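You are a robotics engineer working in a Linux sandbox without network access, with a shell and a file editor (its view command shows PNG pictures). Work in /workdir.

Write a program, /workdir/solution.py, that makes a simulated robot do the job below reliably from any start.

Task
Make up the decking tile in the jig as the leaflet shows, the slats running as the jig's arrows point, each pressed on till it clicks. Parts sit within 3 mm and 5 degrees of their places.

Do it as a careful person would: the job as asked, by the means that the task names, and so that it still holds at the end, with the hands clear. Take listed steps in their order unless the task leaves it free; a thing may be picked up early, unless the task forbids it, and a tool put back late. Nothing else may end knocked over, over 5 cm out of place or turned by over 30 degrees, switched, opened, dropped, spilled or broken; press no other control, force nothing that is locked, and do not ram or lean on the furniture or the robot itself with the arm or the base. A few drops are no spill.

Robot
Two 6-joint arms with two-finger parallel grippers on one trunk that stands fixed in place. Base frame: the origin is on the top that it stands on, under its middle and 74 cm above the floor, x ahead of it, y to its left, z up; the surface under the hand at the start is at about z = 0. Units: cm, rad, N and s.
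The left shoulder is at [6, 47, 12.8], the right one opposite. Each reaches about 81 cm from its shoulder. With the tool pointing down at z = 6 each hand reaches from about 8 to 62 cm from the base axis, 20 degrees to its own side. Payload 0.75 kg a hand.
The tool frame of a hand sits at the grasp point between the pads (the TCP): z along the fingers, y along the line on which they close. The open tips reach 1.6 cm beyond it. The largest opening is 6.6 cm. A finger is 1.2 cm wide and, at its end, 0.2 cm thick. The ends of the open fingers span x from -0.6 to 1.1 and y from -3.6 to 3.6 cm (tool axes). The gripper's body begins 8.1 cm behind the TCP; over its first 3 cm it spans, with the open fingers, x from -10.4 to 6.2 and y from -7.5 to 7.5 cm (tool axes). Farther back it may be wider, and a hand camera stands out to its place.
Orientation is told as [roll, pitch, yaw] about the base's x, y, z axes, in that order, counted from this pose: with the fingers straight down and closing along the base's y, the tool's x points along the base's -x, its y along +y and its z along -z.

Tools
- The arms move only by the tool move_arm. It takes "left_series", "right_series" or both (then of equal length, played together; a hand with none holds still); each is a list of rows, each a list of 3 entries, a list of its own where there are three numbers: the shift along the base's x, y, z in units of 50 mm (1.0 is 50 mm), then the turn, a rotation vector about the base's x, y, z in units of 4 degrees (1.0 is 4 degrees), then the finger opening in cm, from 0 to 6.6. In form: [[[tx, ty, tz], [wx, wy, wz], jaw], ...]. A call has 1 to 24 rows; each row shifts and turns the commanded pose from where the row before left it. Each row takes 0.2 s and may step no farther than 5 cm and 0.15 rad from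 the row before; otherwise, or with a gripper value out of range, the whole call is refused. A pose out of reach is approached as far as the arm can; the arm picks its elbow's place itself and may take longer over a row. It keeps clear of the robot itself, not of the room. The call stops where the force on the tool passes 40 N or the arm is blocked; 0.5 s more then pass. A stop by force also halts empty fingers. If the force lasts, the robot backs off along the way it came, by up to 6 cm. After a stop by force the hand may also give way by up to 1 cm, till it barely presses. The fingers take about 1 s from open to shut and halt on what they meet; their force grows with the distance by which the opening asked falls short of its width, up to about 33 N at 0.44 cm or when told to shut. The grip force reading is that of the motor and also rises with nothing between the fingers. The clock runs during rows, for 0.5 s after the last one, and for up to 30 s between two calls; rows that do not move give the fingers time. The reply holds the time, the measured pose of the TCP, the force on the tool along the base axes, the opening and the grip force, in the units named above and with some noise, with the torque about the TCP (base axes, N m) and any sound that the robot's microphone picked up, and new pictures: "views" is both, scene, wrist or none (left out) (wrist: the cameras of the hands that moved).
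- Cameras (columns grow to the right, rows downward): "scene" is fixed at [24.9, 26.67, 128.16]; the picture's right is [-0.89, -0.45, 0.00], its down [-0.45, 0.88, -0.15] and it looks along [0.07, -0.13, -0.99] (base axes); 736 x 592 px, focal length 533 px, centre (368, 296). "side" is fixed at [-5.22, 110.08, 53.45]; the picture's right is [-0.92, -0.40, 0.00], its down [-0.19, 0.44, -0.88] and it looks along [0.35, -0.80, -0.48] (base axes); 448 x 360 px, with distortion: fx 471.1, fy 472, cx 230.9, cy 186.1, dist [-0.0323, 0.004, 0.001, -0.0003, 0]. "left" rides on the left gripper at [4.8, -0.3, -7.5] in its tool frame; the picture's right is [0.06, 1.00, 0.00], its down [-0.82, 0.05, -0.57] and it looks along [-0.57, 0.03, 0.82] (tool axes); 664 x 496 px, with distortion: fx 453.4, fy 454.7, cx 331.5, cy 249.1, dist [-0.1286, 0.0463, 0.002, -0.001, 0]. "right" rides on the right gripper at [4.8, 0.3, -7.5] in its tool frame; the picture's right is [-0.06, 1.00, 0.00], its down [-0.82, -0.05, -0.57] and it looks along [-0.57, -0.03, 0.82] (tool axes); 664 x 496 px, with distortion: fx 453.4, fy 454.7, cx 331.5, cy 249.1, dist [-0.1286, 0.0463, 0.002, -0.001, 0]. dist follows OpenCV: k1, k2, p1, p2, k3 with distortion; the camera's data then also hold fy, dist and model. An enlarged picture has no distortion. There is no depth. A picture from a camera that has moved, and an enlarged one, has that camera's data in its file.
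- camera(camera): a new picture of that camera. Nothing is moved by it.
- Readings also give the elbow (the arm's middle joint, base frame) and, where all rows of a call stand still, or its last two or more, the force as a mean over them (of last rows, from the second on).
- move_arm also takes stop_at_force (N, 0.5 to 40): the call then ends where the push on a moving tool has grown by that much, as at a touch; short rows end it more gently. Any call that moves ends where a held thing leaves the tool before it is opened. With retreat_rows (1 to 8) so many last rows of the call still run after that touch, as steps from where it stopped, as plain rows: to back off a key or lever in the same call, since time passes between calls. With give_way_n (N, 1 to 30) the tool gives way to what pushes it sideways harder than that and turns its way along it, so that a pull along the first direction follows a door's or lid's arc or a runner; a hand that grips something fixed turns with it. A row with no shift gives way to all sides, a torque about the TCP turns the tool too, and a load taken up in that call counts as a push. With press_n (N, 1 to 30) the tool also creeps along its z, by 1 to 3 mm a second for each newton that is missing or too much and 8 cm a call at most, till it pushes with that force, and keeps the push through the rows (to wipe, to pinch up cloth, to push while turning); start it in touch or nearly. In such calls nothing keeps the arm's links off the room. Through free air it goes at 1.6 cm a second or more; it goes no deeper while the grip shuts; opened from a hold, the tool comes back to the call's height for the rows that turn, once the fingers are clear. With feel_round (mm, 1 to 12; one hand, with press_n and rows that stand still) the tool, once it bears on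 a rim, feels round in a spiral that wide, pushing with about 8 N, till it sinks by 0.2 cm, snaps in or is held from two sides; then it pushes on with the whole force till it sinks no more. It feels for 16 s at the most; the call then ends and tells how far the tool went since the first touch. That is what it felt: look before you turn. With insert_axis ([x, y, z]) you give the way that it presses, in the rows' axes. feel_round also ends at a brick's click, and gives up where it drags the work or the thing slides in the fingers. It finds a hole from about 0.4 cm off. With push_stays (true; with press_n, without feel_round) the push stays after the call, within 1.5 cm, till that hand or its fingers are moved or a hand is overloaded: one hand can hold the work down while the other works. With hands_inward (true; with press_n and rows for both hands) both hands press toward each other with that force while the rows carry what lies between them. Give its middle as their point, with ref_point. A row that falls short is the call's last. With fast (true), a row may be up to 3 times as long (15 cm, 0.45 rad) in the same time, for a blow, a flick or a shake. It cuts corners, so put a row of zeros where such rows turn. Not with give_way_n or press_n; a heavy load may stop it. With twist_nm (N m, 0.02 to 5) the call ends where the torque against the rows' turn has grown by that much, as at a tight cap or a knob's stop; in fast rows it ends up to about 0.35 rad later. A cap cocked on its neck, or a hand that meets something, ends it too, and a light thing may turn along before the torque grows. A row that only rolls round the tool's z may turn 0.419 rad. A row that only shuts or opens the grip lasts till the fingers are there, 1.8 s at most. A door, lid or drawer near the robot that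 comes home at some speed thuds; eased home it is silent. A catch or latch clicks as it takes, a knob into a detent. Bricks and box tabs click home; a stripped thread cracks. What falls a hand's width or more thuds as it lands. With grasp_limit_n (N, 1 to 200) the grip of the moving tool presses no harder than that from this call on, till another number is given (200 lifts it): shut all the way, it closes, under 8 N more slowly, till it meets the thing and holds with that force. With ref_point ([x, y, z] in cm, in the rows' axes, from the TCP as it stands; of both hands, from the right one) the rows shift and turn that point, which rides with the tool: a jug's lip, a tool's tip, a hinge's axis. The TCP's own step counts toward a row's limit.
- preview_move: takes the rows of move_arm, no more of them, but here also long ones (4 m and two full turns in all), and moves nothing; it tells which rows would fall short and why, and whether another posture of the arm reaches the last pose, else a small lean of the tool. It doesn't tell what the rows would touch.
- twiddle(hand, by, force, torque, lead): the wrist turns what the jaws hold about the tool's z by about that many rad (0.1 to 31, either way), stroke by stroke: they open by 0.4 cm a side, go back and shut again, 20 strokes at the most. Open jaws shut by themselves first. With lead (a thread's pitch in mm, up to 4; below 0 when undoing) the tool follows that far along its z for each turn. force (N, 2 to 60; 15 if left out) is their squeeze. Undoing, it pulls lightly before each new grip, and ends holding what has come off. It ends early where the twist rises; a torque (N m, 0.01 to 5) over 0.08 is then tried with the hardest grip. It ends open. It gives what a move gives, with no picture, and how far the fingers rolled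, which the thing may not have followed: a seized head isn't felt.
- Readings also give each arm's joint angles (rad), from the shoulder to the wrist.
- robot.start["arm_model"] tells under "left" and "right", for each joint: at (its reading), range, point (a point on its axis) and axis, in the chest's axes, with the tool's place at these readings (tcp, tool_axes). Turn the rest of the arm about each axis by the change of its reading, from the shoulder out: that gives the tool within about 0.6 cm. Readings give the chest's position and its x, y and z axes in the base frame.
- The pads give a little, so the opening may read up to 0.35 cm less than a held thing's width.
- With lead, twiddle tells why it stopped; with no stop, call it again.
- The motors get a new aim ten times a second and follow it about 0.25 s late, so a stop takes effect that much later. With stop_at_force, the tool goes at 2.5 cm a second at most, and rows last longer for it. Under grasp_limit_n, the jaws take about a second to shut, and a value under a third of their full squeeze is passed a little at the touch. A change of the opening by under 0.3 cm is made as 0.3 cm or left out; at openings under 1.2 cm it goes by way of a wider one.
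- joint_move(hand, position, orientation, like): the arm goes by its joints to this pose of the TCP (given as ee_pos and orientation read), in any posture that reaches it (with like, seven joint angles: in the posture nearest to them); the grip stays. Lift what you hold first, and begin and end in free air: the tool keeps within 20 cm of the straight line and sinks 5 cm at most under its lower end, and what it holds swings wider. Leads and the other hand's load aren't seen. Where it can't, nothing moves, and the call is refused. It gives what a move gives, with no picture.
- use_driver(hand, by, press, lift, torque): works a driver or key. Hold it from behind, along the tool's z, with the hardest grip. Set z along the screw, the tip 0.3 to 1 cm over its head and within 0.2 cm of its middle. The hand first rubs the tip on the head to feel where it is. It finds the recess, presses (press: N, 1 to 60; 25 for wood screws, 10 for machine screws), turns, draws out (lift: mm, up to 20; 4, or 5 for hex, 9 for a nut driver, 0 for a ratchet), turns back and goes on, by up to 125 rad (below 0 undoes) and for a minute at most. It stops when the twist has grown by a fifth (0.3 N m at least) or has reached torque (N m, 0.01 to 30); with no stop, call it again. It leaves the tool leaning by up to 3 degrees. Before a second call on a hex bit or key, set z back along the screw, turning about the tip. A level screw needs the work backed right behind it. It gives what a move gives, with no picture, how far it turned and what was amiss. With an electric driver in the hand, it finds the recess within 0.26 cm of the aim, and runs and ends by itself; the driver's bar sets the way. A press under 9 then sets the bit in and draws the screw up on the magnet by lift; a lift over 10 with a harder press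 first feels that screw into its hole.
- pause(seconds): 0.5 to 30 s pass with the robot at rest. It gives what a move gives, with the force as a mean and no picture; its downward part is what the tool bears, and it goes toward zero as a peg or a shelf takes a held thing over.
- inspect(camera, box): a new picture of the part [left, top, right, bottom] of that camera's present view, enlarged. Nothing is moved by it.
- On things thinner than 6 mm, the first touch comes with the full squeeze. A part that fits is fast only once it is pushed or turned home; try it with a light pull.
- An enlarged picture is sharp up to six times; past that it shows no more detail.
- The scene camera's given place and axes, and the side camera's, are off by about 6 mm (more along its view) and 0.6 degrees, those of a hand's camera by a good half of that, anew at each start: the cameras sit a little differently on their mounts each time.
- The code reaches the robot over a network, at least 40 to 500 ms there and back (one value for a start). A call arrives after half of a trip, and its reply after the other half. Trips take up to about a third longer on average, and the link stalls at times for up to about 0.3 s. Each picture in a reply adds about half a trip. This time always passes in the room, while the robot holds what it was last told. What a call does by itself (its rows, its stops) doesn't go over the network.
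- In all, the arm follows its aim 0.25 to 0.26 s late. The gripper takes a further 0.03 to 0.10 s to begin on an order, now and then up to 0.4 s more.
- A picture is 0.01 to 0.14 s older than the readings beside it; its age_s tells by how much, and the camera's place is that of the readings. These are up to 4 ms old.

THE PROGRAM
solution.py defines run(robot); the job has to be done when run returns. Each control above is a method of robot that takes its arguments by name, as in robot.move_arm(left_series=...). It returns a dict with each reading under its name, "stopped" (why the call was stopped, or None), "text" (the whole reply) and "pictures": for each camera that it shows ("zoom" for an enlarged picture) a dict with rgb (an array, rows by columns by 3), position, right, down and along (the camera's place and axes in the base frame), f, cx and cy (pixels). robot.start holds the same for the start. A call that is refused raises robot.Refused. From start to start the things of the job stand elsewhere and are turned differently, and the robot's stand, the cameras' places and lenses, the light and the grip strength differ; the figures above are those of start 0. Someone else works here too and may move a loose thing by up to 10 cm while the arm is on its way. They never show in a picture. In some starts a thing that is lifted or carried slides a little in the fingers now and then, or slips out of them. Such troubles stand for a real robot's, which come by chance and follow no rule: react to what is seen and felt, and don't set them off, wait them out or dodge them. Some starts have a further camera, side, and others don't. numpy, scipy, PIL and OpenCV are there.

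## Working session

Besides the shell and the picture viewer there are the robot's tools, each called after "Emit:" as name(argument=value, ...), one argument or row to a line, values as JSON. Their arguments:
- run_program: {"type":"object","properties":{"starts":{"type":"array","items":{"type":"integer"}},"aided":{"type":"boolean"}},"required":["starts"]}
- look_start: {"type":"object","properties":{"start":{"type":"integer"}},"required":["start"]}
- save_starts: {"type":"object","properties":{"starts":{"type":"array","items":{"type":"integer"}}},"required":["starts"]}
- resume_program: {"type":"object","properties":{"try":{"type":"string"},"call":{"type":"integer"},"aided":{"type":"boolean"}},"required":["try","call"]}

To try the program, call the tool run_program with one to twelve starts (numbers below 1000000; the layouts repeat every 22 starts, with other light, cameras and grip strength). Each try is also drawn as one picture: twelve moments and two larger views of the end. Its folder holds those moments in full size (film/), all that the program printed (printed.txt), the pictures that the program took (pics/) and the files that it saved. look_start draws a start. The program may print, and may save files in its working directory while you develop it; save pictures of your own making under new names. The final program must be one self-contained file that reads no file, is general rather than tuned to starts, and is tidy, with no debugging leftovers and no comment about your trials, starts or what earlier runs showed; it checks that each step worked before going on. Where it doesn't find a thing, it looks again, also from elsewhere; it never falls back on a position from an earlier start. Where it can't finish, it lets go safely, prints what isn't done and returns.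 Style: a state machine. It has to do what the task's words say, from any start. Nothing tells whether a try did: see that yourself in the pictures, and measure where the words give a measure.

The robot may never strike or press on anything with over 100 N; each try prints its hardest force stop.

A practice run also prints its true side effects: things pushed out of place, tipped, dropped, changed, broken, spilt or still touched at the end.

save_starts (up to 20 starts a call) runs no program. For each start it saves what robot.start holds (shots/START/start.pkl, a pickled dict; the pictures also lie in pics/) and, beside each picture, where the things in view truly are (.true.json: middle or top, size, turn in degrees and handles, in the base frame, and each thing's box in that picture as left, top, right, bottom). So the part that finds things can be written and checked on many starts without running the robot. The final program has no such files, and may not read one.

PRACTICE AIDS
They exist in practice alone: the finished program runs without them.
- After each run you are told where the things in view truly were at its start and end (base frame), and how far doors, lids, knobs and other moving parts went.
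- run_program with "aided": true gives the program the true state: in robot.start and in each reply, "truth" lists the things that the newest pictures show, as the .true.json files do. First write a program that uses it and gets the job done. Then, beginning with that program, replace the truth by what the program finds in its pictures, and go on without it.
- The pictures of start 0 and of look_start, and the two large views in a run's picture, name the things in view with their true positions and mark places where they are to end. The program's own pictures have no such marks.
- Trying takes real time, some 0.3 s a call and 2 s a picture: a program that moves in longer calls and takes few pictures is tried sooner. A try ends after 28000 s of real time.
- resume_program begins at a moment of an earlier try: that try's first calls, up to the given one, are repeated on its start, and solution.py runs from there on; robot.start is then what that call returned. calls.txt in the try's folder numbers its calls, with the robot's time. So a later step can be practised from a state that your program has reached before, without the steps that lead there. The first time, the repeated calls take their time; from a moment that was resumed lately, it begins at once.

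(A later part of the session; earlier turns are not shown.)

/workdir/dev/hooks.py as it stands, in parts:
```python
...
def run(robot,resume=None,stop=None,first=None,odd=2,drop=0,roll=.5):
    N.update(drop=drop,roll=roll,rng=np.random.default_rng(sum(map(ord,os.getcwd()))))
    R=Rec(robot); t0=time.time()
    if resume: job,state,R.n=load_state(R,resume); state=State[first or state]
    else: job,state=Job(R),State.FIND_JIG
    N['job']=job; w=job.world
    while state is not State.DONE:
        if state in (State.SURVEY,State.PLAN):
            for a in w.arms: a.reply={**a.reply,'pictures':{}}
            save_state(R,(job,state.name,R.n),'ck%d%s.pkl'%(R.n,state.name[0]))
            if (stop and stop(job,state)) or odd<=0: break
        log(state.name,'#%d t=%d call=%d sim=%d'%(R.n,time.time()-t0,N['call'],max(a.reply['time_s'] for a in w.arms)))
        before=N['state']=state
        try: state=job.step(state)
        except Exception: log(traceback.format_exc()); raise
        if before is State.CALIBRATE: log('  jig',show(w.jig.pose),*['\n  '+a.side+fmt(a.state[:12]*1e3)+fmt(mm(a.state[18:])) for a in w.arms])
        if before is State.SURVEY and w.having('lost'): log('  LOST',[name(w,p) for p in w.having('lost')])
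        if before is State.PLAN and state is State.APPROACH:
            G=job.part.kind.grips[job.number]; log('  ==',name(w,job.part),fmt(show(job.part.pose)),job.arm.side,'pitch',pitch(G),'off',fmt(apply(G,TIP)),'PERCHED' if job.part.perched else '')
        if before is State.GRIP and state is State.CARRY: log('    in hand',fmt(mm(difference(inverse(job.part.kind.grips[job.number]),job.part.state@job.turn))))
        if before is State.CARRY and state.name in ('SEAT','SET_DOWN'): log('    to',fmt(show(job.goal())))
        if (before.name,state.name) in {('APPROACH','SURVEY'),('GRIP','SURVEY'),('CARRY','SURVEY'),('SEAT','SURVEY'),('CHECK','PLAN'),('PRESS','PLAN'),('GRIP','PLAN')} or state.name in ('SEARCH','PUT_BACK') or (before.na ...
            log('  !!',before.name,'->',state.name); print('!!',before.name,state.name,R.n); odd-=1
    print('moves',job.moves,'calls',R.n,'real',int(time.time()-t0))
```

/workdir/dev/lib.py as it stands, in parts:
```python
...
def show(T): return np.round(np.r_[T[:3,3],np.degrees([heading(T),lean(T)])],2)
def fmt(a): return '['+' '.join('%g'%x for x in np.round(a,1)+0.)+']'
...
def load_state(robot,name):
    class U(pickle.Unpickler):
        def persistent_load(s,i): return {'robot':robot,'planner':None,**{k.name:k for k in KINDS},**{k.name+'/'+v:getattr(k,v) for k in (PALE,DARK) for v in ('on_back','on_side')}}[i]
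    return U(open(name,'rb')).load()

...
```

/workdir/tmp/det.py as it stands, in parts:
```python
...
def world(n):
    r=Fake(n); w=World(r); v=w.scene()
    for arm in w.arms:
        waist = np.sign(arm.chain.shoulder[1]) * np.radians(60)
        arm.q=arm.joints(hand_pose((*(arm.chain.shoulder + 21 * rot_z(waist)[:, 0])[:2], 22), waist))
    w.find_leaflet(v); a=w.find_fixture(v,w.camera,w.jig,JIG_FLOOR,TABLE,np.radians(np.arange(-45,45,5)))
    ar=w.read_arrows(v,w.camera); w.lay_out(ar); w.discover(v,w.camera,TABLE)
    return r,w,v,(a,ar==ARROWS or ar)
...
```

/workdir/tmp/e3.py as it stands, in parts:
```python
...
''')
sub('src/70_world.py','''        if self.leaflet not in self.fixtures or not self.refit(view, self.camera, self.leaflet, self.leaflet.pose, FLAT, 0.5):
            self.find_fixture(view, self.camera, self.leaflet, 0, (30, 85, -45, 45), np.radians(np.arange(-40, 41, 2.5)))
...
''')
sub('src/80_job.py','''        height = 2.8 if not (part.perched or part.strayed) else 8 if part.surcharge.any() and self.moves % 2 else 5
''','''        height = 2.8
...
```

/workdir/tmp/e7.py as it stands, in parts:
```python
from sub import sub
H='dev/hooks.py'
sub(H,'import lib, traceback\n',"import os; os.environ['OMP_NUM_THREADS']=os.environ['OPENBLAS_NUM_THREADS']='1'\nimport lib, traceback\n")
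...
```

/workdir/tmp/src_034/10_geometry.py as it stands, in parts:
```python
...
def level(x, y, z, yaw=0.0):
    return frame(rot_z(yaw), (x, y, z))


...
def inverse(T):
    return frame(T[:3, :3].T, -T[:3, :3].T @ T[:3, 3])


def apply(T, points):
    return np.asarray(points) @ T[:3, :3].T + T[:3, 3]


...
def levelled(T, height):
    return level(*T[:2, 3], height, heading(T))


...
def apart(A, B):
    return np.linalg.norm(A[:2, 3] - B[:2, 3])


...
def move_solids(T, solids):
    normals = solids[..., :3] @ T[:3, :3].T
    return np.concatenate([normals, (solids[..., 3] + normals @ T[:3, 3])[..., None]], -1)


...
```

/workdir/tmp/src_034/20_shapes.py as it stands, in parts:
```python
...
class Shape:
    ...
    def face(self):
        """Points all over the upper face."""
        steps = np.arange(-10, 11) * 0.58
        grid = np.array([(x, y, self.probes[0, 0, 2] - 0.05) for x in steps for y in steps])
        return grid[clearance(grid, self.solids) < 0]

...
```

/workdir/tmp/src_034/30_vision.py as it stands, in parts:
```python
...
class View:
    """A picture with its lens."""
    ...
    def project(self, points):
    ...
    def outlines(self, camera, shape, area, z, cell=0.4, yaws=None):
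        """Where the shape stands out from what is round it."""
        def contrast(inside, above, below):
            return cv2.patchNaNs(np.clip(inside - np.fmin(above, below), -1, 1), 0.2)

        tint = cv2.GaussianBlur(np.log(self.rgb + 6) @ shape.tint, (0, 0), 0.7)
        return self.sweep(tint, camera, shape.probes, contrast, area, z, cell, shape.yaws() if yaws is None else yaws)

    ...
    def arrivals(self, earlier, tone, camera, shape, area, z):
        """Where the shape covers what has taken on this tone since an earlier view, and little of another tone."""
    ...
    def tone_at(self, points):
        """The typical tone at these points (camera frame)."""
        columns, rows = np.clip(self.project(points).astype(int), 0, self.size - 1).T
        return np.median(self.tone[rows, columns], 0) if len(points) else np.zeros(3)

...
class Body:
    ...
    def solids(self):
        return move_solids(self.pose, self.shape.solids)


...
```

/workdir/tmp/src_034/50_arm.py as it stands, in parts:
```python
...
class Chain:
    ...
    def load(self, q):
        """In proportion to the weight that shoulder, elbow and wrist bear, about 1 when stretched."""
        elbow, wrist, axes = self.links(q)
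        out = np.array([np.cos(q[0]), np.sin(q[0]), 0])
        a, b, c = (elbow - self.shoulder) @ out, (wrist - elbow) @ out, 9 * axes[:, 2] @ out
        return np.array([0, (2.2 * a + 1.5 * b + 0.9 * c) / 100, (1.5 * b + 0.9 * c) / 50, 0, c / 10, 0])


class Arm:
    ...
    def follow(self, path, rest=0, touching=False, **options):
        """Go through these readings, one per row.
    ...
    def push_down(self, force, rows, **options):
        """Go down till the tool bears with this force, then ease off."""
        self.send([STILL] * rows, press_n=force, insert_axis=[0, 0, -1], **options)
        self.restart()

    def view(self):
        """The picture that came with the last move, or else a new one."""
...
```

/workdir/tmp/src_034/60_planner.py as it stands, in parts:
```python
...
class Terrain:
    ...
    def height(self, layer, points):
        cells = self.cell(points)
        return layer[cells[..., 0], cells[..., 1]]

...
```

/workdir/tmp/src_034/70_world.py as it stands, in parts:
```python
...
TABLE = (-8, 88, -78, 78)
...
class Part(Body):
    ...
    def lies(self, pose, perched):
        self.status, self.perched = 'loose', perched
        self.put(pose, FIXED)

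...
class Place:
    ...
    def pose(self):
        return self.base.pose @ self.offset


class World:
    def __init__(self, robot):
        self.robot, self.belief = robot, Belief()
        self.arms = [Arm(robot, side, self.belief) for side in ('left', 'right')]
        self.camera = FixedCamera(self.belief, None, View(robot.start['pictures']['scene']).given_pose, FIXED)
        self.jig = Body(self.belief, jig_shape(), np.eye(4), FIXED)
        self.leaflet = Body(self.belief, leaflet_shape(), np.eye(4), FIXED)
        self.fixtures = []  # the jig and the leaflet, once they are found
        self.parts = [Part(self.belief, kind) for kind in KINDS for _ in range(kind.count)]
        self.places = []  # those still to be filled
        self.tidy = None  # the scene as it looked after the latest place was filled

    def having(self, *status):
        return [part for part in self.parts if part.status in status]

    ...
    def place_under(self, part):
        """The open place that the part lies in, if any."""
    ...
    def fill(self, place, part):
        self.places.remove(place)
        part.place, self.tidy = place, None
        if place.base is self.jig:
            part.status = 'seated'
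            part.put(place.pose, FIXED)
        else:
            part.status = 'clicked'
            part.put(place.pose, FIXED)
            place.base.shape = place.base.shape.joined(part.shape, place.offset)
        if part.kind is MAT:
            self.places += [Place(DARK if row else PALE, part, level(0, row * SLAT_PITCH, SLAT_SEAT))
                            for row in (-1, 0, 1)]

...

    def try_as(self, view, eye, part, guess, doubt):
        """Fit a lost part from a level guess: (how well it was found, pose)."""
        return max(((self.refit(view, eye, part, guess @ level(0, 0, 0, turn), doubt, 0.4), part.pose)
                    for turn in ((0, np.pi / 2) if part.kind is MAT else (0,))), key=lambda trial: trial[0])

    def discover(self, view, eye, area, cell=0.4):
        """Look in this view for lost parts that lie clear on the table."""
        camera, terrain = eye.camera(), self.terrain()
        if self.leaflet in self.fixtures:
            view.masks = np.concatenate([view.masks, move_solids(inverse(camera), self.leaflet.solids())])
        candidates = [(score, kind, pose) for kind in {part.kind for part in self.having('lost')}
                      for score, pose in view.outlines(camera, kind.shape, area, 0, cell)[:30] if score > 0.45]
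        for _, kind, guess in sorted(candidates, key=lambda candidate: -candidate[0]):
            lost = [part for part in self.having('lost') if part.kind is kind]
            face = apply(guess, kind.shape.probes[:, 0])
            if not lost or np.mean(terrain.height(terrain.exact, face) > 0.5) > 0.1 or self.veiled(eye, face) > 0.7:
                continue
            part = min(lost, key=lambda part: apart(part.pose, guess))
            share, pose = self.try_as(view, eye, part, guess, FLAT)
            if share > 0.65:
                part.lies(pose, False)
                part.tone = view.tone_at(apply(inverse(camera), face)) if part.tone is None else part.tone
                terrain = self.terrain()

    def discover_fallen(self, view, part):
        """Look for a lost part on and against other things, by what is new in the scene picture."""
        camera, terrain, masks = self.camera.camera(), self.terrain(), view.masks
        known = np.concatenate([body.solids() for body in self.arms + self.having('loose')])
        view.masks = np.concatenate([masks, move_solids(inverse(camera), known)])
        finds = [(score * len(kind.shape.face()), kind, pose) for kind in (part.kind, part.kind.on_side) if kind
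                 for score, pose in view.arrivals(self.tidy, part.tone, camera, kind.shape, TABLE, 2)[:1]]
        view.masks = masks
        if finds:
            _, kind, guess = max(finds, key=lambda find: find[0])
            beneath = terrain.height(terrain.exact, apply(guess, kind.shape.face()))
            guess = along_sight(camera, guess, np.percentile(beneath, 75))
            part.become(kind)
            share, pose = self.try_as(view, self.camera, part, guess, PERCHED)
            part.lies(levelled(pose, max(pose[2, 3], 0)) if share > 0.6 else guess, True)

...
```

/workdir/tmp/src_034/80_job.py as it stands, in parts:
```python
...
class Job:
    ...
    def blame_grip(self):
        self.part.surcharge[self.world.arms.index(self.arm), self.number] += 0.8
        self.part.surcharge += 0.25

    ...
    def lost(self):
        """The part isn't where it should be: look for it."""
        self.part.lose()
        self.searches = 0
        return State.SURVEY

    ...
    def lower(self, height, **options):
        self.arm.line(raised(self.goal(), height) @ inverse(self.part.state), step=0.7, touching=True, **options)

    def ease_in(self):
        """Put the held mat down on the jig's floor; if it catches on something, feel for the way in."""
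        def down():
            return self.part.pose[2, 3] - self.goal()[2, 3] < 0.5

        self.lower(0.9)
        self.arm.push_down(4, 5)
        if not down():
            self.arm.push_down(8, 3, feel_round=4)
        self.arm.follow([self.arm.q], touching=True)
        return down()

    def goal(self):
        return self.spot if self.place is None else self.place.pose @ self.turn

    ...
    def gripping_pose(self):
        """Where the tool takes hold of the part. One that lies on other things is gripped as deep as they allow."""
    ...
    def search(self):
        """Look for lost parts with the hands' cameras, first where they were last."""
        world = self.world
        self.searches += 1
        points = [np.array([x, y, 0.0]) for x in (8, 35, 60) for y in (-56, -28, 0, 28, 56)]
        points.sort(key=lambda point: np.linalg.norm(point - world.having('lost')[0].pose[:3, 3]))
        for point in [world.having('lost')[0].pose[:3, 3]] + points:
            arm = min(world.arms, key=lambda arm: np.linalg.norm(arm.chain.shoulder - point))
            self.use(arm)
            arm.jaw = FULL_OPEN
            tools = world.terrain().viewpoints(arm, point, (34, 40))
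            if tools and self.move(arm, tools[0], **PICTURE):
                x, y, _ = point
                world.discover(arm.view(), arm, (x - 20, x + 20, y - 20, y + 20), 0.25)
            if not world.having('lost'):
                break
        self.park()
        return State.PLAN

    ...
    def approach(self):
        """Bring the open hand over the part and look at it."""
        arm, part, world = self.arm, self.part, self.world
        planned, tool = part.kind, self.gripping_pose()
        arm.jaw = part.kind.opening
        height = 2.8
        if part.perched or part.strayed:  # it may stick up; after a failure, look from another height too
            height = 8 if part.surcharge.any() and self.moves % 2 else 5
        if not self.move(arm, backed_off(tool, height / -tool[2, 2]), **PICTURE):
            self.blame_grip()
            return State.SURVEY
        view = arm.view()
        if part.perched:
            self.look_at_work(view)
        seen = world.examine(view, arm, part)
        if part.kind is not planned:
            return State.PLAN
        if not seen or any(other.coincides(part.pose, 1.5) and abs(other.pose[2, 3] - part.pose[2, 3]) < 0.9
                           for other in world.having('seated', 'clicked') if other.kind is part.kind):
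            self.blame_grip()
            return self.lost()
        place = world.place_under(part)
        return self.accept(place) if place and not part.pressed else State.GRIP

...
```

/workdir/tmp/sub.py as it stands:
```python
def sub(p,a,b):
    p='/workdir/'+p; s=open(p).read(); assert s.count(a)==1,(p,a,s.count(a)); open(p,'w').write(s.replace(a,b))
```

```bash
cd /workdir/tmp && cat sub.py && python - <<'E'
from sub import sub
sub('src/70_world.py',"""        self.tidy = None  # the scene as it looked after the latest place was filled
""","""        self.tidy = None  # the scene as it looked after the latest place was filled
        self.refuted = []  # poses at which a close look has shown no part since then
""")
sub('src/70_world.py',"""        part.place, self.tidy = place, None
""","""        part.place, self.tidy, self.refuted = place, None, []
""")
sub('src/70_world.py',"""    def try_as(self""","""    def credit(self, pose):
        \"\"\"How far a find at this pose is trusted.\"\"\"
        return 0.75 ** sum(apart(pose, other) < 2 for other in self.refuted)

    def try_as(self""")
sub('src/70_world.py',"""            if share > 0.65:
                part.lies(pose, False)""","""            if share * self.credit(pose) > 0.65:
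                part.lies(pose, False)""")
E
cd /workdir; cat > tmp/t81.py <<'E'
import sys; sys.path.insert(0,'/workdir/dev')
import lib, json
from lib import *
from PIL import Image
def pic(run,n):
    d=json.load(open(f'/workdir/runs/{run}/pics/{n}.json')); d['rgb']=np.array(Image.open(f'/workdir/runs/{run}/pics/{n}.png').convert('RGB')); return d
run=sys.argv[1]
job,_,n=load_state(None,f'/workdir/runs/{run}/{sys.argv[2]}.pkl'); w=job.world; w.refuted=[]
v=View(pic(run,sys.argv[3]))
part=w.having('lost')[0]; print(part.kind.name,show(part.pose))
camera=w.camera.camera()
known=np.concatenate([body.solids() for body in w.arms + w.having('loose')])
print([ (round(s,2),fmt(show(p))) for s,p in v.outlines(camera,part.kind.shape,TABLE,0)[:8]])
v.masks=move_solids(inverse(camera),known)
print([ (round(float(s),2),fmt(show(p))) for s,p in v.arrivals(w.tidy,part.tone,camera,part.kind.shape,TABLE,2)[:6]])
c=v.project(apply(inverse(camera),part.pose[:3,3][None]))[0].astype(int)
cv2.imwrite('/workdir/tmp/a.png',cv2.resize(v.rgb[max(c[1]-80,0):c[1]+80,max(c[0]-100,0):c[0]+100].astype('u1'),None,fx=4,fy=4,interpolation=cv2.INTER_CUBIC)[...,::-1])
E
python tmp/t81.py 035_start81 ck61S 065_scene
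```

```text
def sub(p,a,b):
    p='/workdir/'+p; s=open(p).read(); assert s.count(a)==1,(p,a,s.count(a)); open(p,'w').write(s.replace(a,b))
mat [ 53.6   27.82  -0.   174.4    0.01]
[(np.float32(1.0), '[49.2 54.8 0 175 0]'), (np.float32(0.98), '[28.4 51.2 0 15 0]'), (np.float32(0.98), '[36.8 31.6 0 20 0]'), (np.float32(0.95), '[15.6 27.2 0 15 0]'), (np.float32(0.63), '[69.2 -5.2 0 90 0]'), (np.float32(0.61), '[31.6 29.6 0 110 0]'), (np.float32(0.6), '[66 -5.2 0 90 0]'), (np.float32(0.57), '[73.2 -4.8 0 95 0]')]
[]
```

View /workdir/tmp/a.png

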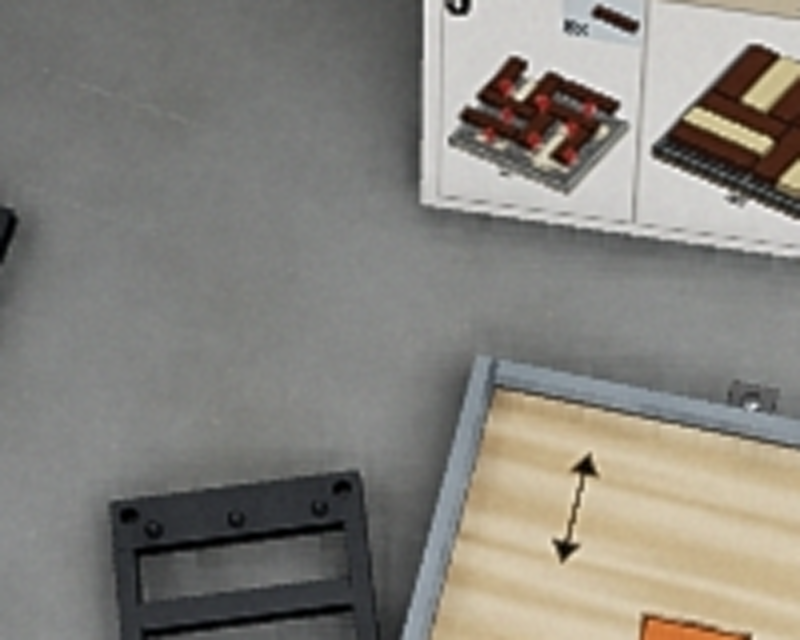

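```bash
cd /workdir; python tmp/t81.py 035_start81 ck61S 089_scene; grep -n "" runs/035_start81/calls.txt | sed -n 52,66p | cut -c1-150
```

```text
mat [ 53.6   27.82  -0.   174.4    0.01]
[(np.float32(0.99), '[28.4 51.2 0 15 0]'), (np.float32(0.95), '[15.6 27.2 0 15 0]'), (np.float32(0.92), '[36.8 31.6 0 20 0]'), (np.float32(0.9), '[50.4 28.4 0 170 0]'), (np.float32(0.65), '[50 25.6 0 175 0]'), (np.float32(0.62), '[69.2 -5.2 0 90 0]'), (np.float32(0.61), '[31.6 29.6 0 110 0]'), (np.float32(0.6), '[54.8 27.6 0 175 0]')]
[(0.13, '[48.4 28.8 2 0 0]')]
52:52 171.5 s move_arm
53:53 175.4 s move_arm
54:54 176.9 s move_arm
55:55 178.4 s move_arm
56:56 179.4 s move_arm
57:57 182.0 s move_arm
58:58 187.4 s move_arm
59:59 187.6 s camera
60:60 192.6 s move_arm
61:61 198.0 s move_arm
62:62 204.5 s move_arm
63:63 210.0 s move_arm
64:64 210.2 s camera
65:65 215.2 s move_arm
66:66 220.7 s move_arm
```

View /workdir/tmp/a.png

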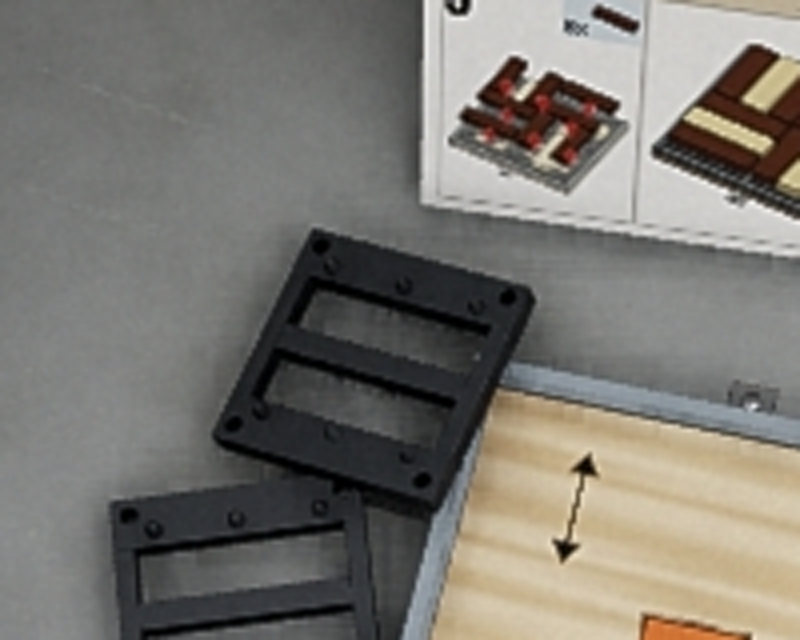

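```bash
cd /workdir; cat >> tmp/t81.py <<'E'
print('tone',part.tone, part.tone**2-12)
for p in (level(49.6,28.3,1,np.radians(172)),):
    f=apply(inverse(camera),apply(p,part.kind.shape.face()))
    print(v.tone_at(f), w.tidy.tone_at(f))
for q in w.parts[:5]: print(q.kind.name,q.status,q.tone)
E
python tmp/t81.py 035_start81 ck61S 089_scene; cat src/60_planner.py | sed -n 1,120p
```

```text
mat [ 53.6   27.82  -0.   174.4    0.01]
[(np.float32(0.99), '[28.4 51.2 0 15 0]'), (np.float32(0.95), '[15.6 27.2 0 15 0]'), (np.float32(0.92), '[36.8 31.6 0 20 0]'), (np.float32(0.9), '[50.4 28.4 0 170 0]'), (np.float32(0.65), '[50 25.6 0 175 0]'), (np.float32(0.62), '[69.2 -5.2 0 90 0]'), (np.float32(0.61), '[31.6 29.6 0 110 0]'), (np.float32(0.6), '[54.8 27.6 0 175 0]')]
[(0.13, '[48.4 28.8 2 0 0]')]
tone [6.74 6.89 7.12] [33.45 35.48 38.63]
[6.74 6.87 7.05] [11.88 11.93 11.85]
joiner seated [13.76  9.59  6.2 ]
mat lost [6.74 6.89 7.12]
mat loose [7.47 7.62 7.86]
mat loose [8.01 8.12 8.35]
mat loose [8.8  8.95 9.19]

# ---------------------------------------------------------------- planning

class Terrain:
    """Height maps of what stands on the table: exact, with a tight margin, and with a wide one.

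    Tall things get the wide margin in both.
    """

    CELL, CORNER, SIZE = 0.25, np.array([-30.0, -95.0]), np.array([500, 760])

    def __init__(self, shoulders, low, tall, margin):
        low, high = self.draw(low), self.draw(tall)
        posts = [((0, 0), 3, 4.8), ((0, 0), 99, 2.6)]  # the mast, then the arms' bases
        for shoulder in shoulders:
            posts += [(shoulder[:2], 1.5, 10), (shoulder[:2], 18, 9.3)]
        for centre, height, radius in posts:
            cv2.circle(high, self.cell(np.array(centre))[::-1].tolist(), int(radius / self.CELL), height, -1)
        self.exact = np.maximum(low, high)
        self.tight = np.maximum(self.widen(low, self.CELL), self.widen(high, margin))
        self.wide = self.widen(self.exact, margin)

    def cell(self, points):
        return np.clip(((points[..., :2] - self.CORNER) / self.CELL + 0.5).astype(int), 0, self.SIZE - 1)

    def widen(self, heights, margin):
        size = 2 * round(margin / self.CELL) + 1
        return cv2.dilate(heights, cv2.getStructuringElement(cv2.MORPH_ELLIPSE, (size, size)))

    def draw(self, bodies):
        heights = np.zeros(self.SIZE, 'f4')
        for body in bodies:
            outline, solids = apply(body.pose, body.shape.points), body.solids().astype('f4')
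            (i0, j0), (i1, j1) = self.cell(outline.min(0) - 2), self.cell(outline.max(0) + 2)
            xy = (np.mgrid[i0:i1, j0:j1].transpose(1, 2, 0) * self.CELL + self.CORNER).astype('f4')
            for planes in solids:
                slope = np.where(np.abs(planes[:, 2]) < 1e-6, 1e-6, planes[:, 2])
                z = (planes[:, 3] - xy @ planes[:, :2].T) / slope
                top, bottom = z[..., slope > 0].min(-1), z[..., slope < 0].max(-1)
                heights[i0:i1, j0:j1] = np.maximum(heights[i0:i1, j0:j1], np.where(top > bottom, top, 0))
        return heights

    def height(self, layer, points):
        cells = self.cell(points)
        return layer[cells[..., 0], cells[..., 1]]

    def gap(self, layer, poses, hull):
        """For each pose, the least height of the hull's points over the layer."""
        points = apply_each(poses, hull)
        return (points[..., 2] - self.height(layer, points)).min(-1)

    def free_spots(self, underside, symmetry):
        """Poses on the table at which a part has room."""
        yaws = np.arange(0, 2 * np.pi / symmetry - 0.01, np.pi / 8)
        spots = levels(*np.meshgrid(np.arange(5, 65, 2.5), np.arange(-45, 46, 2.5), yaws, indexing='ij'))
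        return spots[self.gap(self.wide, spots, underside) > -0.1]

    def strain(self, arm, tools, lift, opening=None, spare=0.7):
        """The cost of each pose of the tool, with room to lift it; infinite where it can't be had.

        The fingers are minded if their opening is given.
        """
        reach, play, mast = np.minimum(arm.chain.margins(tools), arm.chain.margins(raised(tools, lift)))
        cost = penalty(reach - spare, 4.5) + 0.5 * penalty(play - 0.1, 0.25) + 0.5 * penalty(mast, 3)
        free = np.isfinite(cost)
        poses = tools[free]
        crowding = (0.5 * penalty(self.gap(self.tight, poses, BODY_HULL) - 0.3, 1.5)
                    + 0.3 * (self.gap(self.wide, poses, BODY_HULL) < 0))
        if opening is not None:
            crowding += np.where(self.gap(self.tight, poses, finger_hull(opening - 0.6)) < -0.05, np.inf, 0)
            crowding += 0.6 * (self.gap(self.tight, poses, finger_hull(opening + 0.3)) < -0.05)
        cost[free] += crowding
        return cost

    def route(self, arm, target, hull):
        """Readings that take the tool to the target, if need be by way of an upright pose; or None."""
        chain, start = arm.chain, arm.tool()
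        waist = chain.joints(np.array([start, target]))[:, 0].mean().clip(-0.9, 0.9)
        upright = hand_pose((*(chain.shoulder + 30 * rot_z(waist)[:, 0])[:2], 16), waist)
        for stops in ((start, target), (start, upright, target)):
            legs = [self.leg(chain, A, B, hull) for A, B in zip(stops, stops[1:])]
            if all(legs):
                return [arm.joints(T) for leg in legs for T in leg]
        return None

    def leg(self, chain, origin, target, hull):
        """Poses of the tool from the origin to the target, low over what is in the way; or None."""

        def describe(T):
            x, y, _ = chain.wrist(T)
            waist, yaw = np.arctan2(y, x), heading(T @ frame(DOWN))
            tilt = rotation_vector(rot_z(-yaw) @ T[:3, :3] @ DOWN)
            return np.r_[waist, np.hypot(x, y), apply(T, TIP)[2], wrap(yaw - waist), tilt]

        def compose(waist, radius, height, yaw, *tilt):
            R = rot_z(waist + yaw) @ rotation(tilt) @ DOWN
            x, y, _ = chain.shoulder + radius * rot_z(waist)[:, 0] + chain.hand * R[:, 2]
            return frame(R, (x, y, height - R[2] @ TIP))

        start, end = describe(origin), describe(target)
        change = np.abs(end - start)
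        length = np.hypot(change[0] * max(start[1], end[1]), change[1]) + 12 * change[3:].sum()
        t = np.linspace(0, 1, int(length / 3) + 3)
        distance = np.abs(t - t[:, None]) * max(length, 3)
        ceiling = np.maximum(self.wide, MAT_THICK + PIN_HEIGHT)  # a part may have been moved anywhere
        best, least = None, np.inf
        for (early, late), tuck, arch in itertools.product(((0, 1), (0, 0.5), (0.5, 1)), (0, 4, 10, 20), (0, 8)):
            turn = np.clip((t - early) / (late - early), 0, 1)
            way = start + (end - start) * np.c_[t, t, t, turn, turn, turn, turn]
            way[:, 1:3] += np.sin(np.pi * t)[:, None] * (-tuck, arch)
            poses = np.array([compose(*station) for station in way])
            need = np.maximum(1.2 - self.gap(ceiling, poses, hull), 0)
            need[[0, -1]] = np.maximum(-self.gap(self.tight, poses[[0, -1]], hull), 0).clip(0, 2)
            lift = (need - 0.7 * distance).max(1)
            poses[:, 2, 3] += lift
            reach, play, mast = np.array(chain.margins(poses))[:, 1:-1].min(1)
            cost = (0.02 * tuck + 0.1 * arch + 0.05 * (late - early < 1) + 0.1 * lift.max()
                    + penalty(reach - 0.4, 1.5) + penalty(play - 0.04, 0.2) + penalty(mast, 2))
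            if cost < least:
                best, least = [*poses, target], cost
```

```bash
cd /workdir; sed -i 's/^part=w.having(.lost.)\[0\]/part=w.parts[int(sys.argv[4])]; part.lose()/' tmp/t81.py; python tmp/t81.py 035_start81 ck64P 089_scene 1
```

```text
mat [ 53.61  27.83  -0.   174.39   0.01]
[(np.float32(0.99), '[28.4 51.2 0 15 0]'), (np.float32(0.95), '[15.6 27.2 0 15 0]'), (np.float32(0.92), '[36.8 31.6 0 20 0]'), (np.float32(0.9), '[50.4 28.4 0 170 0]'), (np.float32(0.65), '[50 25.6 0 175 0]'), (np.float32(0.62), '[69.2 -5.2 0 90 0]'), (np.float32(0.61), '[31.6 29.6 0 110 0]'), (np.float32(0.6), '[54.8 27.6 0 175 0]')]
[(0.75, '[50 28 2 175 0]'), (0.27, '[54.4 27.2 2 170 0]'), (0.16, '[40.8 29.2 2 0 0]')]
tone [6.74 6.89 7.12] [33.45 35.48 38.63]
[6.74 6.87 7.05] [11.88 11.93 11.85]
joiner seated [13.76  9.59  6.2 ]
mat lost [6.74 6.89 7.12]
mat loose [7.47 7.62 7.86]
mat loose [8.01 8.12 8.35]
mat loose [8.8  8.95 9.19]
```

```bash
cd /workdir/tmp && python - <<'E'
from sub import sub
sub('src/70_world.py',"""        finds = [(score * len(kind.shape.face()), kind, pose) for kind in (part.kind, part.kind.on_side) if kind
                 for score, pose in view.arrivals(self.tidy, part.tone, camera, kind.shape, TABLE, 2)[:1]]
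        view.masks = masks
        if finds:
            _, kind, guess = max(finds, key=lambda find: find[0])
""","""        finds = [(score * self.credit(pose) ** 2, kind, pose) for kind in (part.kind, part.kind.on_side) if kind
                 for score, pose in view.arrivals(self.tidy, part.tone, camera, kind.shape, TABLE, 2)[:4]]
        finds = [find for find in finds if find[0] > 0.1]
        view.masks = masks
        if finds:
            _, kind, guess = max(finds, key=lambda find: find[0] * len(find[1].shape.face()))
""")
sub('src/70_world.py',"""        return 0.75 ** sum(apart(pose, other) < 2 for other in self.refuted)""",
"""        return 0.75 ** sum(apart(levelled(pose, 0), other) < 2 for other in self.refuted)""")
sub('src/80_job.py',"""        planned, tool = part.kind, self.gripping_pose()
""","""        planned, expected, tool = part.kind, levelled(part.pose, 0), self.gripping_pose()
""")
sub('src/80_job.py',"""            self.blame_grip()
            return self.lost()
        place = world.place_under(part)""","""            world.refuted.append(expected)
            self.blame_grip()
            return self.lost()
        place = world.place_under(part)""")
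sub('src/80_job.py',"""        self.searches += 1
        points""","""        self.searches += 1
        world.refuted = []
        points""")
sub('dev/hooks.py',"""    N['job']=job; w=job.world
""","""    N['job']=job; w=job.world; w.__dict__.setdefault('refuted',[])
""")
E
cd /workdir; grep -n "def apart" -A4 src/10_geometry.py; grep -n "def levelled" -A6 src/10_geometry.py; sed -n '/^SEAT/,$p' runs/035_start77/log.txt | grep -n "" | sed -n '/== mat/,$p' | grep -vE "^\d*:    ov" | head -5; dev/brief.sh 035_start77 | sed -n 1,70p
```

```text
108:def apart(A, B):
109-    return np.linalg.norm(A[:2, 3] - B[:2, 3])
110-
111-
112-def wrap(angle, period=2 * np.pi):
100:def levelled(T, height):
101-    return level(*T[:2, 3], height, heading(T))
102-
103-
104-def lean(T):
105-    return np.arccos(np.clip(T[2, 2], -1, 1))
106-
18:  == mat2 [35.9 26.1 0 90.9 0] left pitch 0 off [0 0 0.3] 
19:APPROACH #75 t=316 call=298 sim=218
20:    ov35 #78  mat2  0.89 [-0.5 12.3 0.1 0 -0.4 -0.9]
21:GRIP #78 t=338 call=320 sim=235
22:    settle 0.4 in 1 [-0.5 -0.3 -0.3 0.2 -0.2 0.2]
  == joiner0 [42.2 45.9 0 13.7 0] left pitch 10 off [0 0 0.2] 
    #35 stopped in row 6 (left hand): the held thing left the tool
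  !! CARRY -> SURVEY
  == joiner0 [43.2 43.7 0 31.5 0] left pitch 10 off [0 0 0.2] 
    #48 stopped in row 8 (left hand): the held thing left the tool
  !! CARRY -> SURVEY
  == joiner0 [45.6 26.2 0 54.6 0] left pitch 10 off [0 0 0.2] 
  !! GRIP -> PLAN
  == joiner0 [45.3 26.1 0.9 58.9 12.8] left pitch -10 off [0 0 0.2] PERCHED
    to [37.6 0.2 0.9 0.2 0.2]
    release at [-0.4 0.2 7.8 0.1 0 -0.2]  F [1.0, -1.0, 2.1] held 4.93
    lies [-0.4 0.1 0.8 -0.2 -0.1 -0.4]  OK
  == mat2 [35.9 26.1 0 90.9 0] left pitch 0 off [0 0 0.3] 
    to [31.3 6.5 1.4 90.2 0.2]
    felt to [-1.6 0.6 0.8 -0.1 0.1 -0.3] False
    release at [-2.2 1.5 0.7 0.4 0.2 -0.1]  F [1.6, -5.7, 4.6] held 1.3
    lies [-1.7 1.5 0.2 -0.5 0 -0.2]  OK
  == mat3 [24.9 41.4 0 -92.9 0] left pitch 10 off [0 0 0.4] 
    to [43.8 6.5 1.4 0.2 0.2]
    felt to [-1.5 -0.9 11.3 0 0.6 0.2] False
    #110 stopped in row 3 (left hand): it sank and bears again, or is held from two sides the left tool went since the first touch: [-0.03, -0.09, -1.14]
    felt to [-2.1 -0.7 0 -0.1 0.7 -0.2] False
    release at [-2.4 -0.6 0.7 -0.1 0.7 -0.2]  F [0.8, 0.2, -4.3] held 1.3
    lies [-1.8 -0.8 0.6 -0.3 0.1 -0.1]  OK
  == mat4 [21.1 21 0 -95.1 0] left pitch 10 off [0 0 0.4] 
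    to [31.3 -6.1 1.4 0.2 0.2]
    felt to [-1.4 -0.4 6.9 -0.4 1.1 -0.1] False
    felt to [1 0.4 0.5 -1.9 3.4 1.9] False
    release at [1.5 0.9 0.6 -2 3.2 1.6]  F [8.1, -10.6, -1.3] held 1.33
    lies [1.5 1.3 0.1 -0.8 0.3 0.1]  OK
  == mat1 [69.4 26.7 0 24.4 0] left pitch -38 off [0 -1.5 0.6] 
    to [43.9 -6 1.4 90.2 0.2]
    felt to [0.7 -1.3 5.7 -0.1 -0.5 -0.2] False
    #160 stopped in row 3 (left hand): it sank and bears again, or is held from two sides the left tool went since the first touch: [-0.01, 0.0, -0.26]
    felt to [0.7 -1.1 3 0.2 -0.9 -0.2] False
    felt to [0.4 -0.8 7 -0.3 -0.5 -0.1] False
    #169 stopped in row 3 (left hand): it sank and bears again, or is held from two sides the left tool went since the first touch: [-0.08, 0.03, -0.61]
    felt to [-0.4 -0.9 1.1 -0.5 -0.9 -0.7] False
    felt to [3.8 -0.9 12.8 0 -0.8 -0.2] False
    #176 stopped in row 3 (left hand): it sank and bears again, or is held from two sides the left tool went since the first touch: [1.18, 0.13, -0.83]
    felt to [16 0.1 5.4 -0.8 -3.2 -2.1] False
    release at [18.1 -2.3 12.7 -1.4 -3.6 -2]  F [-1.4, 2.8, -3.1] held 1.3
  !! CHECK -> PLAN
  == mat1 [43.9 -6 1.6 90.2 0.2] right pitch 10 off [0 0 0.4] PERCHED
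    to [43.9 -6 1.4 90.2 0.2]
    felt to [-0.5 -0.5 8.9 -0.3 0.4 -0.6] False
    felt to [-0.6 -0.4 3 -0.9 1 1.3] False
    release at [0 -0.1 3 -0.9 0.8 1.1]  F [5.9, 6.9, 0.0] held 1.3
    lies [0.6 0.5 4.7 0.6 3.7 1.2]  NOT
  !! CHECK -> PLAN
  == mat1 [43.8 -6.1 1.9 91.3 3.9] right pitch 10 off [0 0 0.4] PERCHED
    to [43.9 -6 1.4 90.2 0.2]
    felt to [-8.2 -2.2 8.3 -1 1.4 0] False
    felt to [-4.9 -0.2 3.9 -1.7 2 1.1] False
    release at [-4.1 0 4.6 -1.6 1.7 0.9]  F [-4.0, -4.5, 0.1] held 1.33
    lies [0.9 0.4 3.5 0.3 5.7 1.1]  NOT
  !! CHECK -> PLAN
  == mat1 [43.8 -6.1 1.8 91.3 5.8] right pitch 10 off [0 0 0.4] PERCHED
    to [43.9 -6 1.4 90.2 0.2]
    felt to [-1.8 -0.8 8.4 -0.3 0.9 -0.4] False
    felt to [1.8 -0.2 2.6 -1.1 1.3 2.2] False
    release at [1.8 -0.2 2.6 -1.1 1.3 2.2]  F [2.3, 7.1, 3.9] held 1.3
  !! CHECK -> PLAN
  == mat1 [43.9 -6 1.6 90.2 0.2] right pitch 10 off [0 0 0.4] PERCHED
  >> DROP mat1 [44 -6.1 4.7 90.4 0.5]
    release at [-1.4 0.4 32.6 -0.1 0.3 0.2]  F [-10.1, -9.7, -2.3] held 1.3
  !! CARRY -> SURVEY
  == mat1 [46.9 -6 2.7 91.3 0] right pitch 10 off [0 0 0.4] PERCHED
    to [43.9 -6 1.4 90.2 0.2]
    felt to [0 -1.5 2 -0.7 0.3 -0.3] Falsegrep: warning: stray \ before d
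```

```bash
cd /workdir/tmp && python - <<'E'
from sub import sub
sub('src/70_world.py',"apart(levelled(pose, 0), other) < 2","apart(pose, other) < 2")
sub('src/80_job.py',"part.kind, levelled(part.pose, 0), self.gripping_pose()","part.kind, part.pose, self.gripping_pose()")
sub('src/80_job.py',"""        def down():
            return self.part.pose[2, 3] - self.goal()[2, 3] < 0.5

        self.lower(0.9)
        self.arm.push_down(4, 5)
        if not down():
            self.arm.push_down(8, 3, feel_round=4)
        self.arm.follow([self.arm.q], touching=True)
        return down()
""","""        def height():
            return self.part.pose[2, 3] - self.goal()[2, 3]

        self.lower(0.9)
        self.arm.push_down(4, 5)
        if height() > 0.5:
            self.arm.push_down(8, 3, feel_round=4)
        bottomed = height() < 0.2
        self.arm.follow([self.arm.q], touching=True)
        return bottomed or height() < 0.5
""")
E
cd /workdir; cat src/50_arm.py; dev/dev.sh "resume='/workdir/runs/035_start81/ck56S.pkl', stop=lambda j,s: j.moves>=9, odd=7"; cat solution.py
```

```text
# ---------------------------------------------------------------- the arms

STILL = np.zeros(3), np.zeros(3)  # a row that neither shifts nor turns
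WAIST_RANGE = -1.335, 1.125  # how far the trunk lets an arm turn inward and outward


class Chain:
    """Kinematics of one arm: waist, shoulder, elbow, forearm roll, wrist pitch, wrist roll."""

    def __init__(self, model, chest):
        points = np.array(model['point'])
        upper = points[3] - points[1]
        self.shoulder = np.array(chest) + points[1]
        self.upper = np.linalg.norm(upper)
        self.fore = np.linalg.norm(points[5] - points[3])
        self.hand = np.linalg.norm(model['tcp'] - points[5])
        forward = np.cross(model['axis'][1], (0, 0, 1))
        self.crook = np.arctan2(upper @ forward, upper[2]) - model['at'][1]
        self.low, self.high = np.array(model['range'])[[0, 1, 3, 4, 5, 6]].T
        self.low[4] = 0.12  # a wrist that gets straight flips over
        self.low[0], self.high[0] = sorted(np.sign(self.shoulder[1]) * np.array(WAIST_RANGE))

    def links(self, q):
        """The places of the elbow and the wrist, and the tool's axes."""
        waist = rot_z(q[0])
        elbow = self.shoulder + self.upper * (waist @ rot_y(q[1] + self.crook))[:, 2]
        forearm = waist @ rot_y(q[1] + q[2])
        return elbow, elbow + self.fore * forearm[:, 2], forearm @ rot_z(q[3]) @ rot_y(q[4]) @ rot_z(q[5])

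    def forward(self, q):
        _, wrist, axes = self.links(q)
        return frame(axes, wrist + self.hand * axes[:, 2])

    def wrist(self, T):
        """The wrist's place from the shoulder, for one pose of the tool or many."""
        return T[..., :3, 3] - self.hand * T[..., :3, 2] - self.shoulder

    def joints(self, T):
        x, y, z = np.moveaxis(self.wrist(T), -1, 0)
        a, b = self.upper, self.fore
        d = np.clip(np.sqrt(x * x + y * y + z * z), 1, a + b - 1e-6)
        waist, dip = np.arctan2(y, x), np.arctan2(np.hypot(x, y), z)
        upper = dip - np.arccos((a * a + d * d - b * b) / (2 * a * d)) - self.crook
        fore = dip + np.arccos((b * b + d * d - a * a) / (2 * b * d))
        c, s, cf, sf = np.cos(waist), np.sin(waist), np.cos(fore), np.sin(fore)
        forearm = np.stack([c * cf, s * cf, -sf, -s, c, 0 * c, c * sf, s * sf, cf], -1)
        M = forearm.reshape(*d.shape, 3, 3) @ T[..., :3, :3]
        return np.stack([waist, upper, fore - upper, np.arctan2(M[..., 1, 2], M[..., 0, 2]),
                         np.arccos(np.clip(M[..., 2, 2], -1, 1)), np.arctan2(M[..., 2, 1], -M[..., 2, 0])], -1)

    def margins(self, T):
        """What is left of the reach (cm), of the joints' ranges (rad) and between forearm and mast (cm)."""
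        wrist, q = self.wrist(T), self.joints(T)
        flat = wrist[..., :2]
        along = np.clip(flat @ -self.shoulder[:2] / np.square(flat).sum(-1), 0, 1)
        return (self.upper + self.fore - np.linalg.norm(wrist, axis=-1),
                (np.minimum(q - self.low, self.high - q) * (4, 8, 1, 1, 1, 1)).min(-1),
                np.linalg.norm(self.shoulder[:2] + along[..., None] * flat, axis=-1) - 8)

    def load(self, q):
        """In proportion to the weight that shoulder, elbow and wrist bear, about 1 when stretched."""
        elbow, wrist, axes = self.links(q)
        out = np.array([np.cos(q[0]), np.sin(q[0]), 0])
        a, b, c = (elbow - self.shoulder) @ out, (wrist - elbow) @ out, 9 * axes[:, 2] @ out
        return np.array([0, (2.2 * a + 1.5 * b + 0.9 * c) / 100, (1.5 * b + 0.9 * c) / 50, 0, c / 10, 0])


class Arm:
    """One arm with its camera. Its state is what the readings miss: joint offsets, the joints'
    bending under load, a passing error of the tool's pose, and the camera's seat."""

    OFFSET, BEND, SLACK, MOUNT = slice(0, 6), slice(6, 12), slice(12, 18), slice(18, 24)
    SLACK_COV = spread(0.06, 0.06, 0.003, 0.003)
    JERK = np.array([1.5, 2.0, 2.5, 1.5, 1.7, 1.5]) * 1e-3  # scatter of a joint that breaks loose

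    def __init__(self, robot, side, belief):
        self.robot, self.side, self.belief = robot, side, belief
        self.chain = Chain(robot.start['arm_model'][side], robot.start['chest position'])
        self.read(robot.start)
        self.seat = inverse(self.chain.forward(self.q)) @ View(robot.start['pictures'][side]).given_pose
        self.state = np.zeros(24)
        doubt = np.r_[0.012, 0.012, 0.018, 0.04, 0.04, 0.04, 0, 0.008, 0.01, 0, 0.012, 0,
                      np.sqrt(np.diag(self.SLACK_COV)), [0.3] * 3, [0.006] * 3]
        self.index = belief.enrol(self, np.diag(doubt ** 2))
        self.restart()
        self.aim = self.aim_for(self.q)
        self.jaw = FULL_OPEN
        self.looked_from = self.q
        self.clicked = False  # set by the sound of a click
        self.pops = []  # where the tool was when something was heard to come loose

    def correct(self, step):
        self.state = self.state + step

    def read(self, reply):
        roll, pitch, yaw = reply[self.side + '_orientation']
        pose = frame(rot_z(yaw) @ rot_y(pitch) @ rot_x(roll) @ DOWN, reply[self.side + '_ee_pos'])
        self.q = self.chain.joints(pose)
        self.opening = reply[self.side + '_grip_width']
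        self.reply = reply

    def error(self, q):
        return self.state[self.OFFSET] + self.state[self.BEND] * self.chain.load(q)

    def tool(self, q=None):
        """The tool's true pose at these readings."""
        q = self.q if q is None else q
        return nudge(self.chain.forward(q + self.error(q)), self.state[self.SLACK])

    def camera(self):
        return self.tool() @ nudge(self.seat, self.state[self.MOUNT])

    def solids(self):
        """Boxes round the links."""
        elbow, wrist, _ = self.chain.links(self.q)
        ends = [self.chain.shoulder * (1, 1, 0), self.chain.shoulder, elbow, wrist, self.tool()[:3, 3]]
        solids = []
        for a, b, half in zip(ends, ends[1:], (9, 7, 6, 9)):
            axes = np.linalg.svd((b - a)[None])[2].T
            length = np.linalg.norm(b - a) / 2 + 3
            solids.append(move_solids(frame(axes, (a + b) / 2), box(-length, length, -half, half, -half, half)))
        return np.array(solids)

    def joints(self, T):
        """The readings at which the tool is truly at T."""
        q = self.chain.joints(T @ inverse(nudge(np.eye(4), self.state[self.SLACK])))
        return q - self.error(q)

    def send(self, rows, **options):
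        """Play rows of (shift, turn); those beyond one call's length go first, without the options."""
        series = [[list(shift / 5), list(np.degrees(turn) / 4), self.jaw] for shift, turn in rows]
        short = False
        while series and not short:
            count = (len(series) - 1) % 24 + 1
            batch, series = series[:count], series[count:]
            self.read(self.robot.move_arm(**{self.side + '_series': batch}, **({} if series else options)))
            sounds = ' '.join(line for line in self.reply['text'].splitlines() if line.startswith('heard'))
            self.clicked |= 'snap' in sounds
            self.pops += [self.tool()] * ('pop' in sounds)
            short = bool(self.reply['stopped']) or 'out of reach' in self.reply['text']
        if short:
            self.restart()
        return not short

    def restart(self):
        """The robot has changed the commanded pose itself: count on from where the arm is."""
        self.lead, self.goal, self.aim = np.zeros(6), self.q, self.q

    def aim_for(self, q):
        """The command that brings the joints to q: it makes up for their sag and their friction."""
        load = self.chain.load(q)[1]
        sag = np.array([0, 2 + 20 * load, 8, 0, 2, 0])
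        friction = np.array([2, 1.5 + 15 * load, 7, 3, 4, 2.5])
        return q + (friction * self.lead - sag) * 1e-3

    def follow(self, path, rest=0, touching=False, **options):
        """Go through these readings, one per row.

        A move that ends in free air also tells how far the joints trail their aim.
        """
        rows = []
        for q in path:
            self.lead = np.where(np.abs(q - self.goal) > 2e-4, np.sign(q - self.goal), self.lead)
            aim = self.aim_for(q)
            A, B = self.chain.forward(self.aim), self.chain.forward(aim)
            shift, turn = B[:3, 3] - A[:3, 3], rotation_vector(B[:3, :3] @ A[:3, :3].T)
            parts = int(max(np.linalg.norm(shift) / 4.9, np.linalg.norm(turn) / 0.148)) + 1
            rows += [(shift / parts, turn / parts)] * parts
            self.aim, self.goal = aim, q
        done = self.send(rows + [STILL] * rest, **options)
        if done and not touching:
            self.aim, self.goal = self.aim_for(self.q), self.q
        if self.jaw and 'left the tool' in (self.reply['stopped'] or ''):  # as it should: it was let go
            reached = np.linalg.norm(np.array(path) - self.q, axis=1).argmin()
            return self.follow(path[reached:], rest, touching, **options)
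        return done

    def rows_between(self, a, b, step):
        """Readings from a to b, straight in joint space, at most step apart."""
        poses = [self.chain.forward(a + (b - a) * t) for t in np.linspace(0, 1, 5)]
        moves = np.array([difference(A, B) for A, B in zip(poses, poses[1:])])
        count = 4 * max(np.linalg.norm(moves[:, :3], axis=1).max() / step,
                        np.linalg.norm(moves[:, 3:], axis=1).max() / 0.125)
        return [a + (b - a) * t for t in np.linspace(0, 1, int(count) + 2)[1:]]

    def travel(self, stations, step=3.5, **options):
        path, before = [], self.q
        for q in stations:
            path += self.rows_between(before, q, step)
            before = q
        return self.follow(path, **options)

    def line(self, T, step=1.0, **options):
        """Take the tool straight to T."""
        start = self.tool()
        move = difference(start, T)
        count = int(max(np.linalg.norm(move[:3]) / step, np.linalg.norm(move[3:]) / 0.1)) + 1
        return self.follow([self.joints(nudge(start, move * k / count)) for k in range(1, count + 1)],
                           **options)

    def settle(self, T, part, tolerance, tries=6):
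        """Bring a frame that rides on the tool (part) to T, within the six tolerances.

        Joints stick and then jump, so each correction uses only those that promise a gain.
        """
        for attempt in range(tries + 1):
            miss = difference(T, self.tool() @ part) / tolerance
            if np.abs(miss).max() < 1 or attempt == tries:
                break
            rates = np.array([difference(T, self.tool(self.q + 1e-4 * axis) @ part) / tolerance - miss
                              for axis in np.eye(6)]).T / 1e-4
            options = []
            for used in itertools.product((False, True), repeat=6):
                if any(used):
                    A = rates * used
                    step = -np.linalg.solve(A.T @ A + 100 * np.eye(6), A.T @ miss)
                    cost = np.square(miss + A @ step).sum() + np.square(A * self.JERK).sum()
                    options.append((cost, step))
            if not self.follow([self.q + min(options, key=lambda option: option[0])[1]]):
                break
        return np.abs(miss).max()

    def grip(self, opening, **options):
        self.jaw = float(np.clip(opening, 0, FULL_OPEN))
        return self.send([STILL], **options)

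    def push_down(self, force, rows, **options):
        """Go down till the tool bears with this force, then ease off."""
        self.send([STILL] * rows, press_n=force, insert_axis=[0, 0, -1], **options)
        self.restart()

    def view(self):
        """The picture that came with the last move, or else a new one."""
        if self.side not in self.reply['pictures']:
            self.grip(self.jaw, views='wrist')
        view = View(self.reply['pictures'].pop(self.side))
        view.masks = move_solids(inverse(self.camera()) @ self.tool(), finger_solids(self.opening))
        keep = np.exp(-np.linalg.norm((self.q - self.looked_from) * (2, 2, 2, 1, 1, 0.5)) - 0.02)
        self.state[self.SLACK] *= keep
        self.belief.fade(self.index[self.SLACK], keep)
        self.belief.loosen(self.index[self.SLACK], (1 - keep ** 2) * self.SLACK_COV)
        self.looked_from = self.q
        return view

import sys; sys.path.insert(0,'/workdir/dev')
import hooks
def run(robot): hooks.run(robot, resume='/workdir/runs/035_start81/ck56S.pkl', stop=lambda j,s: j.moves>=9, odd=7)
```

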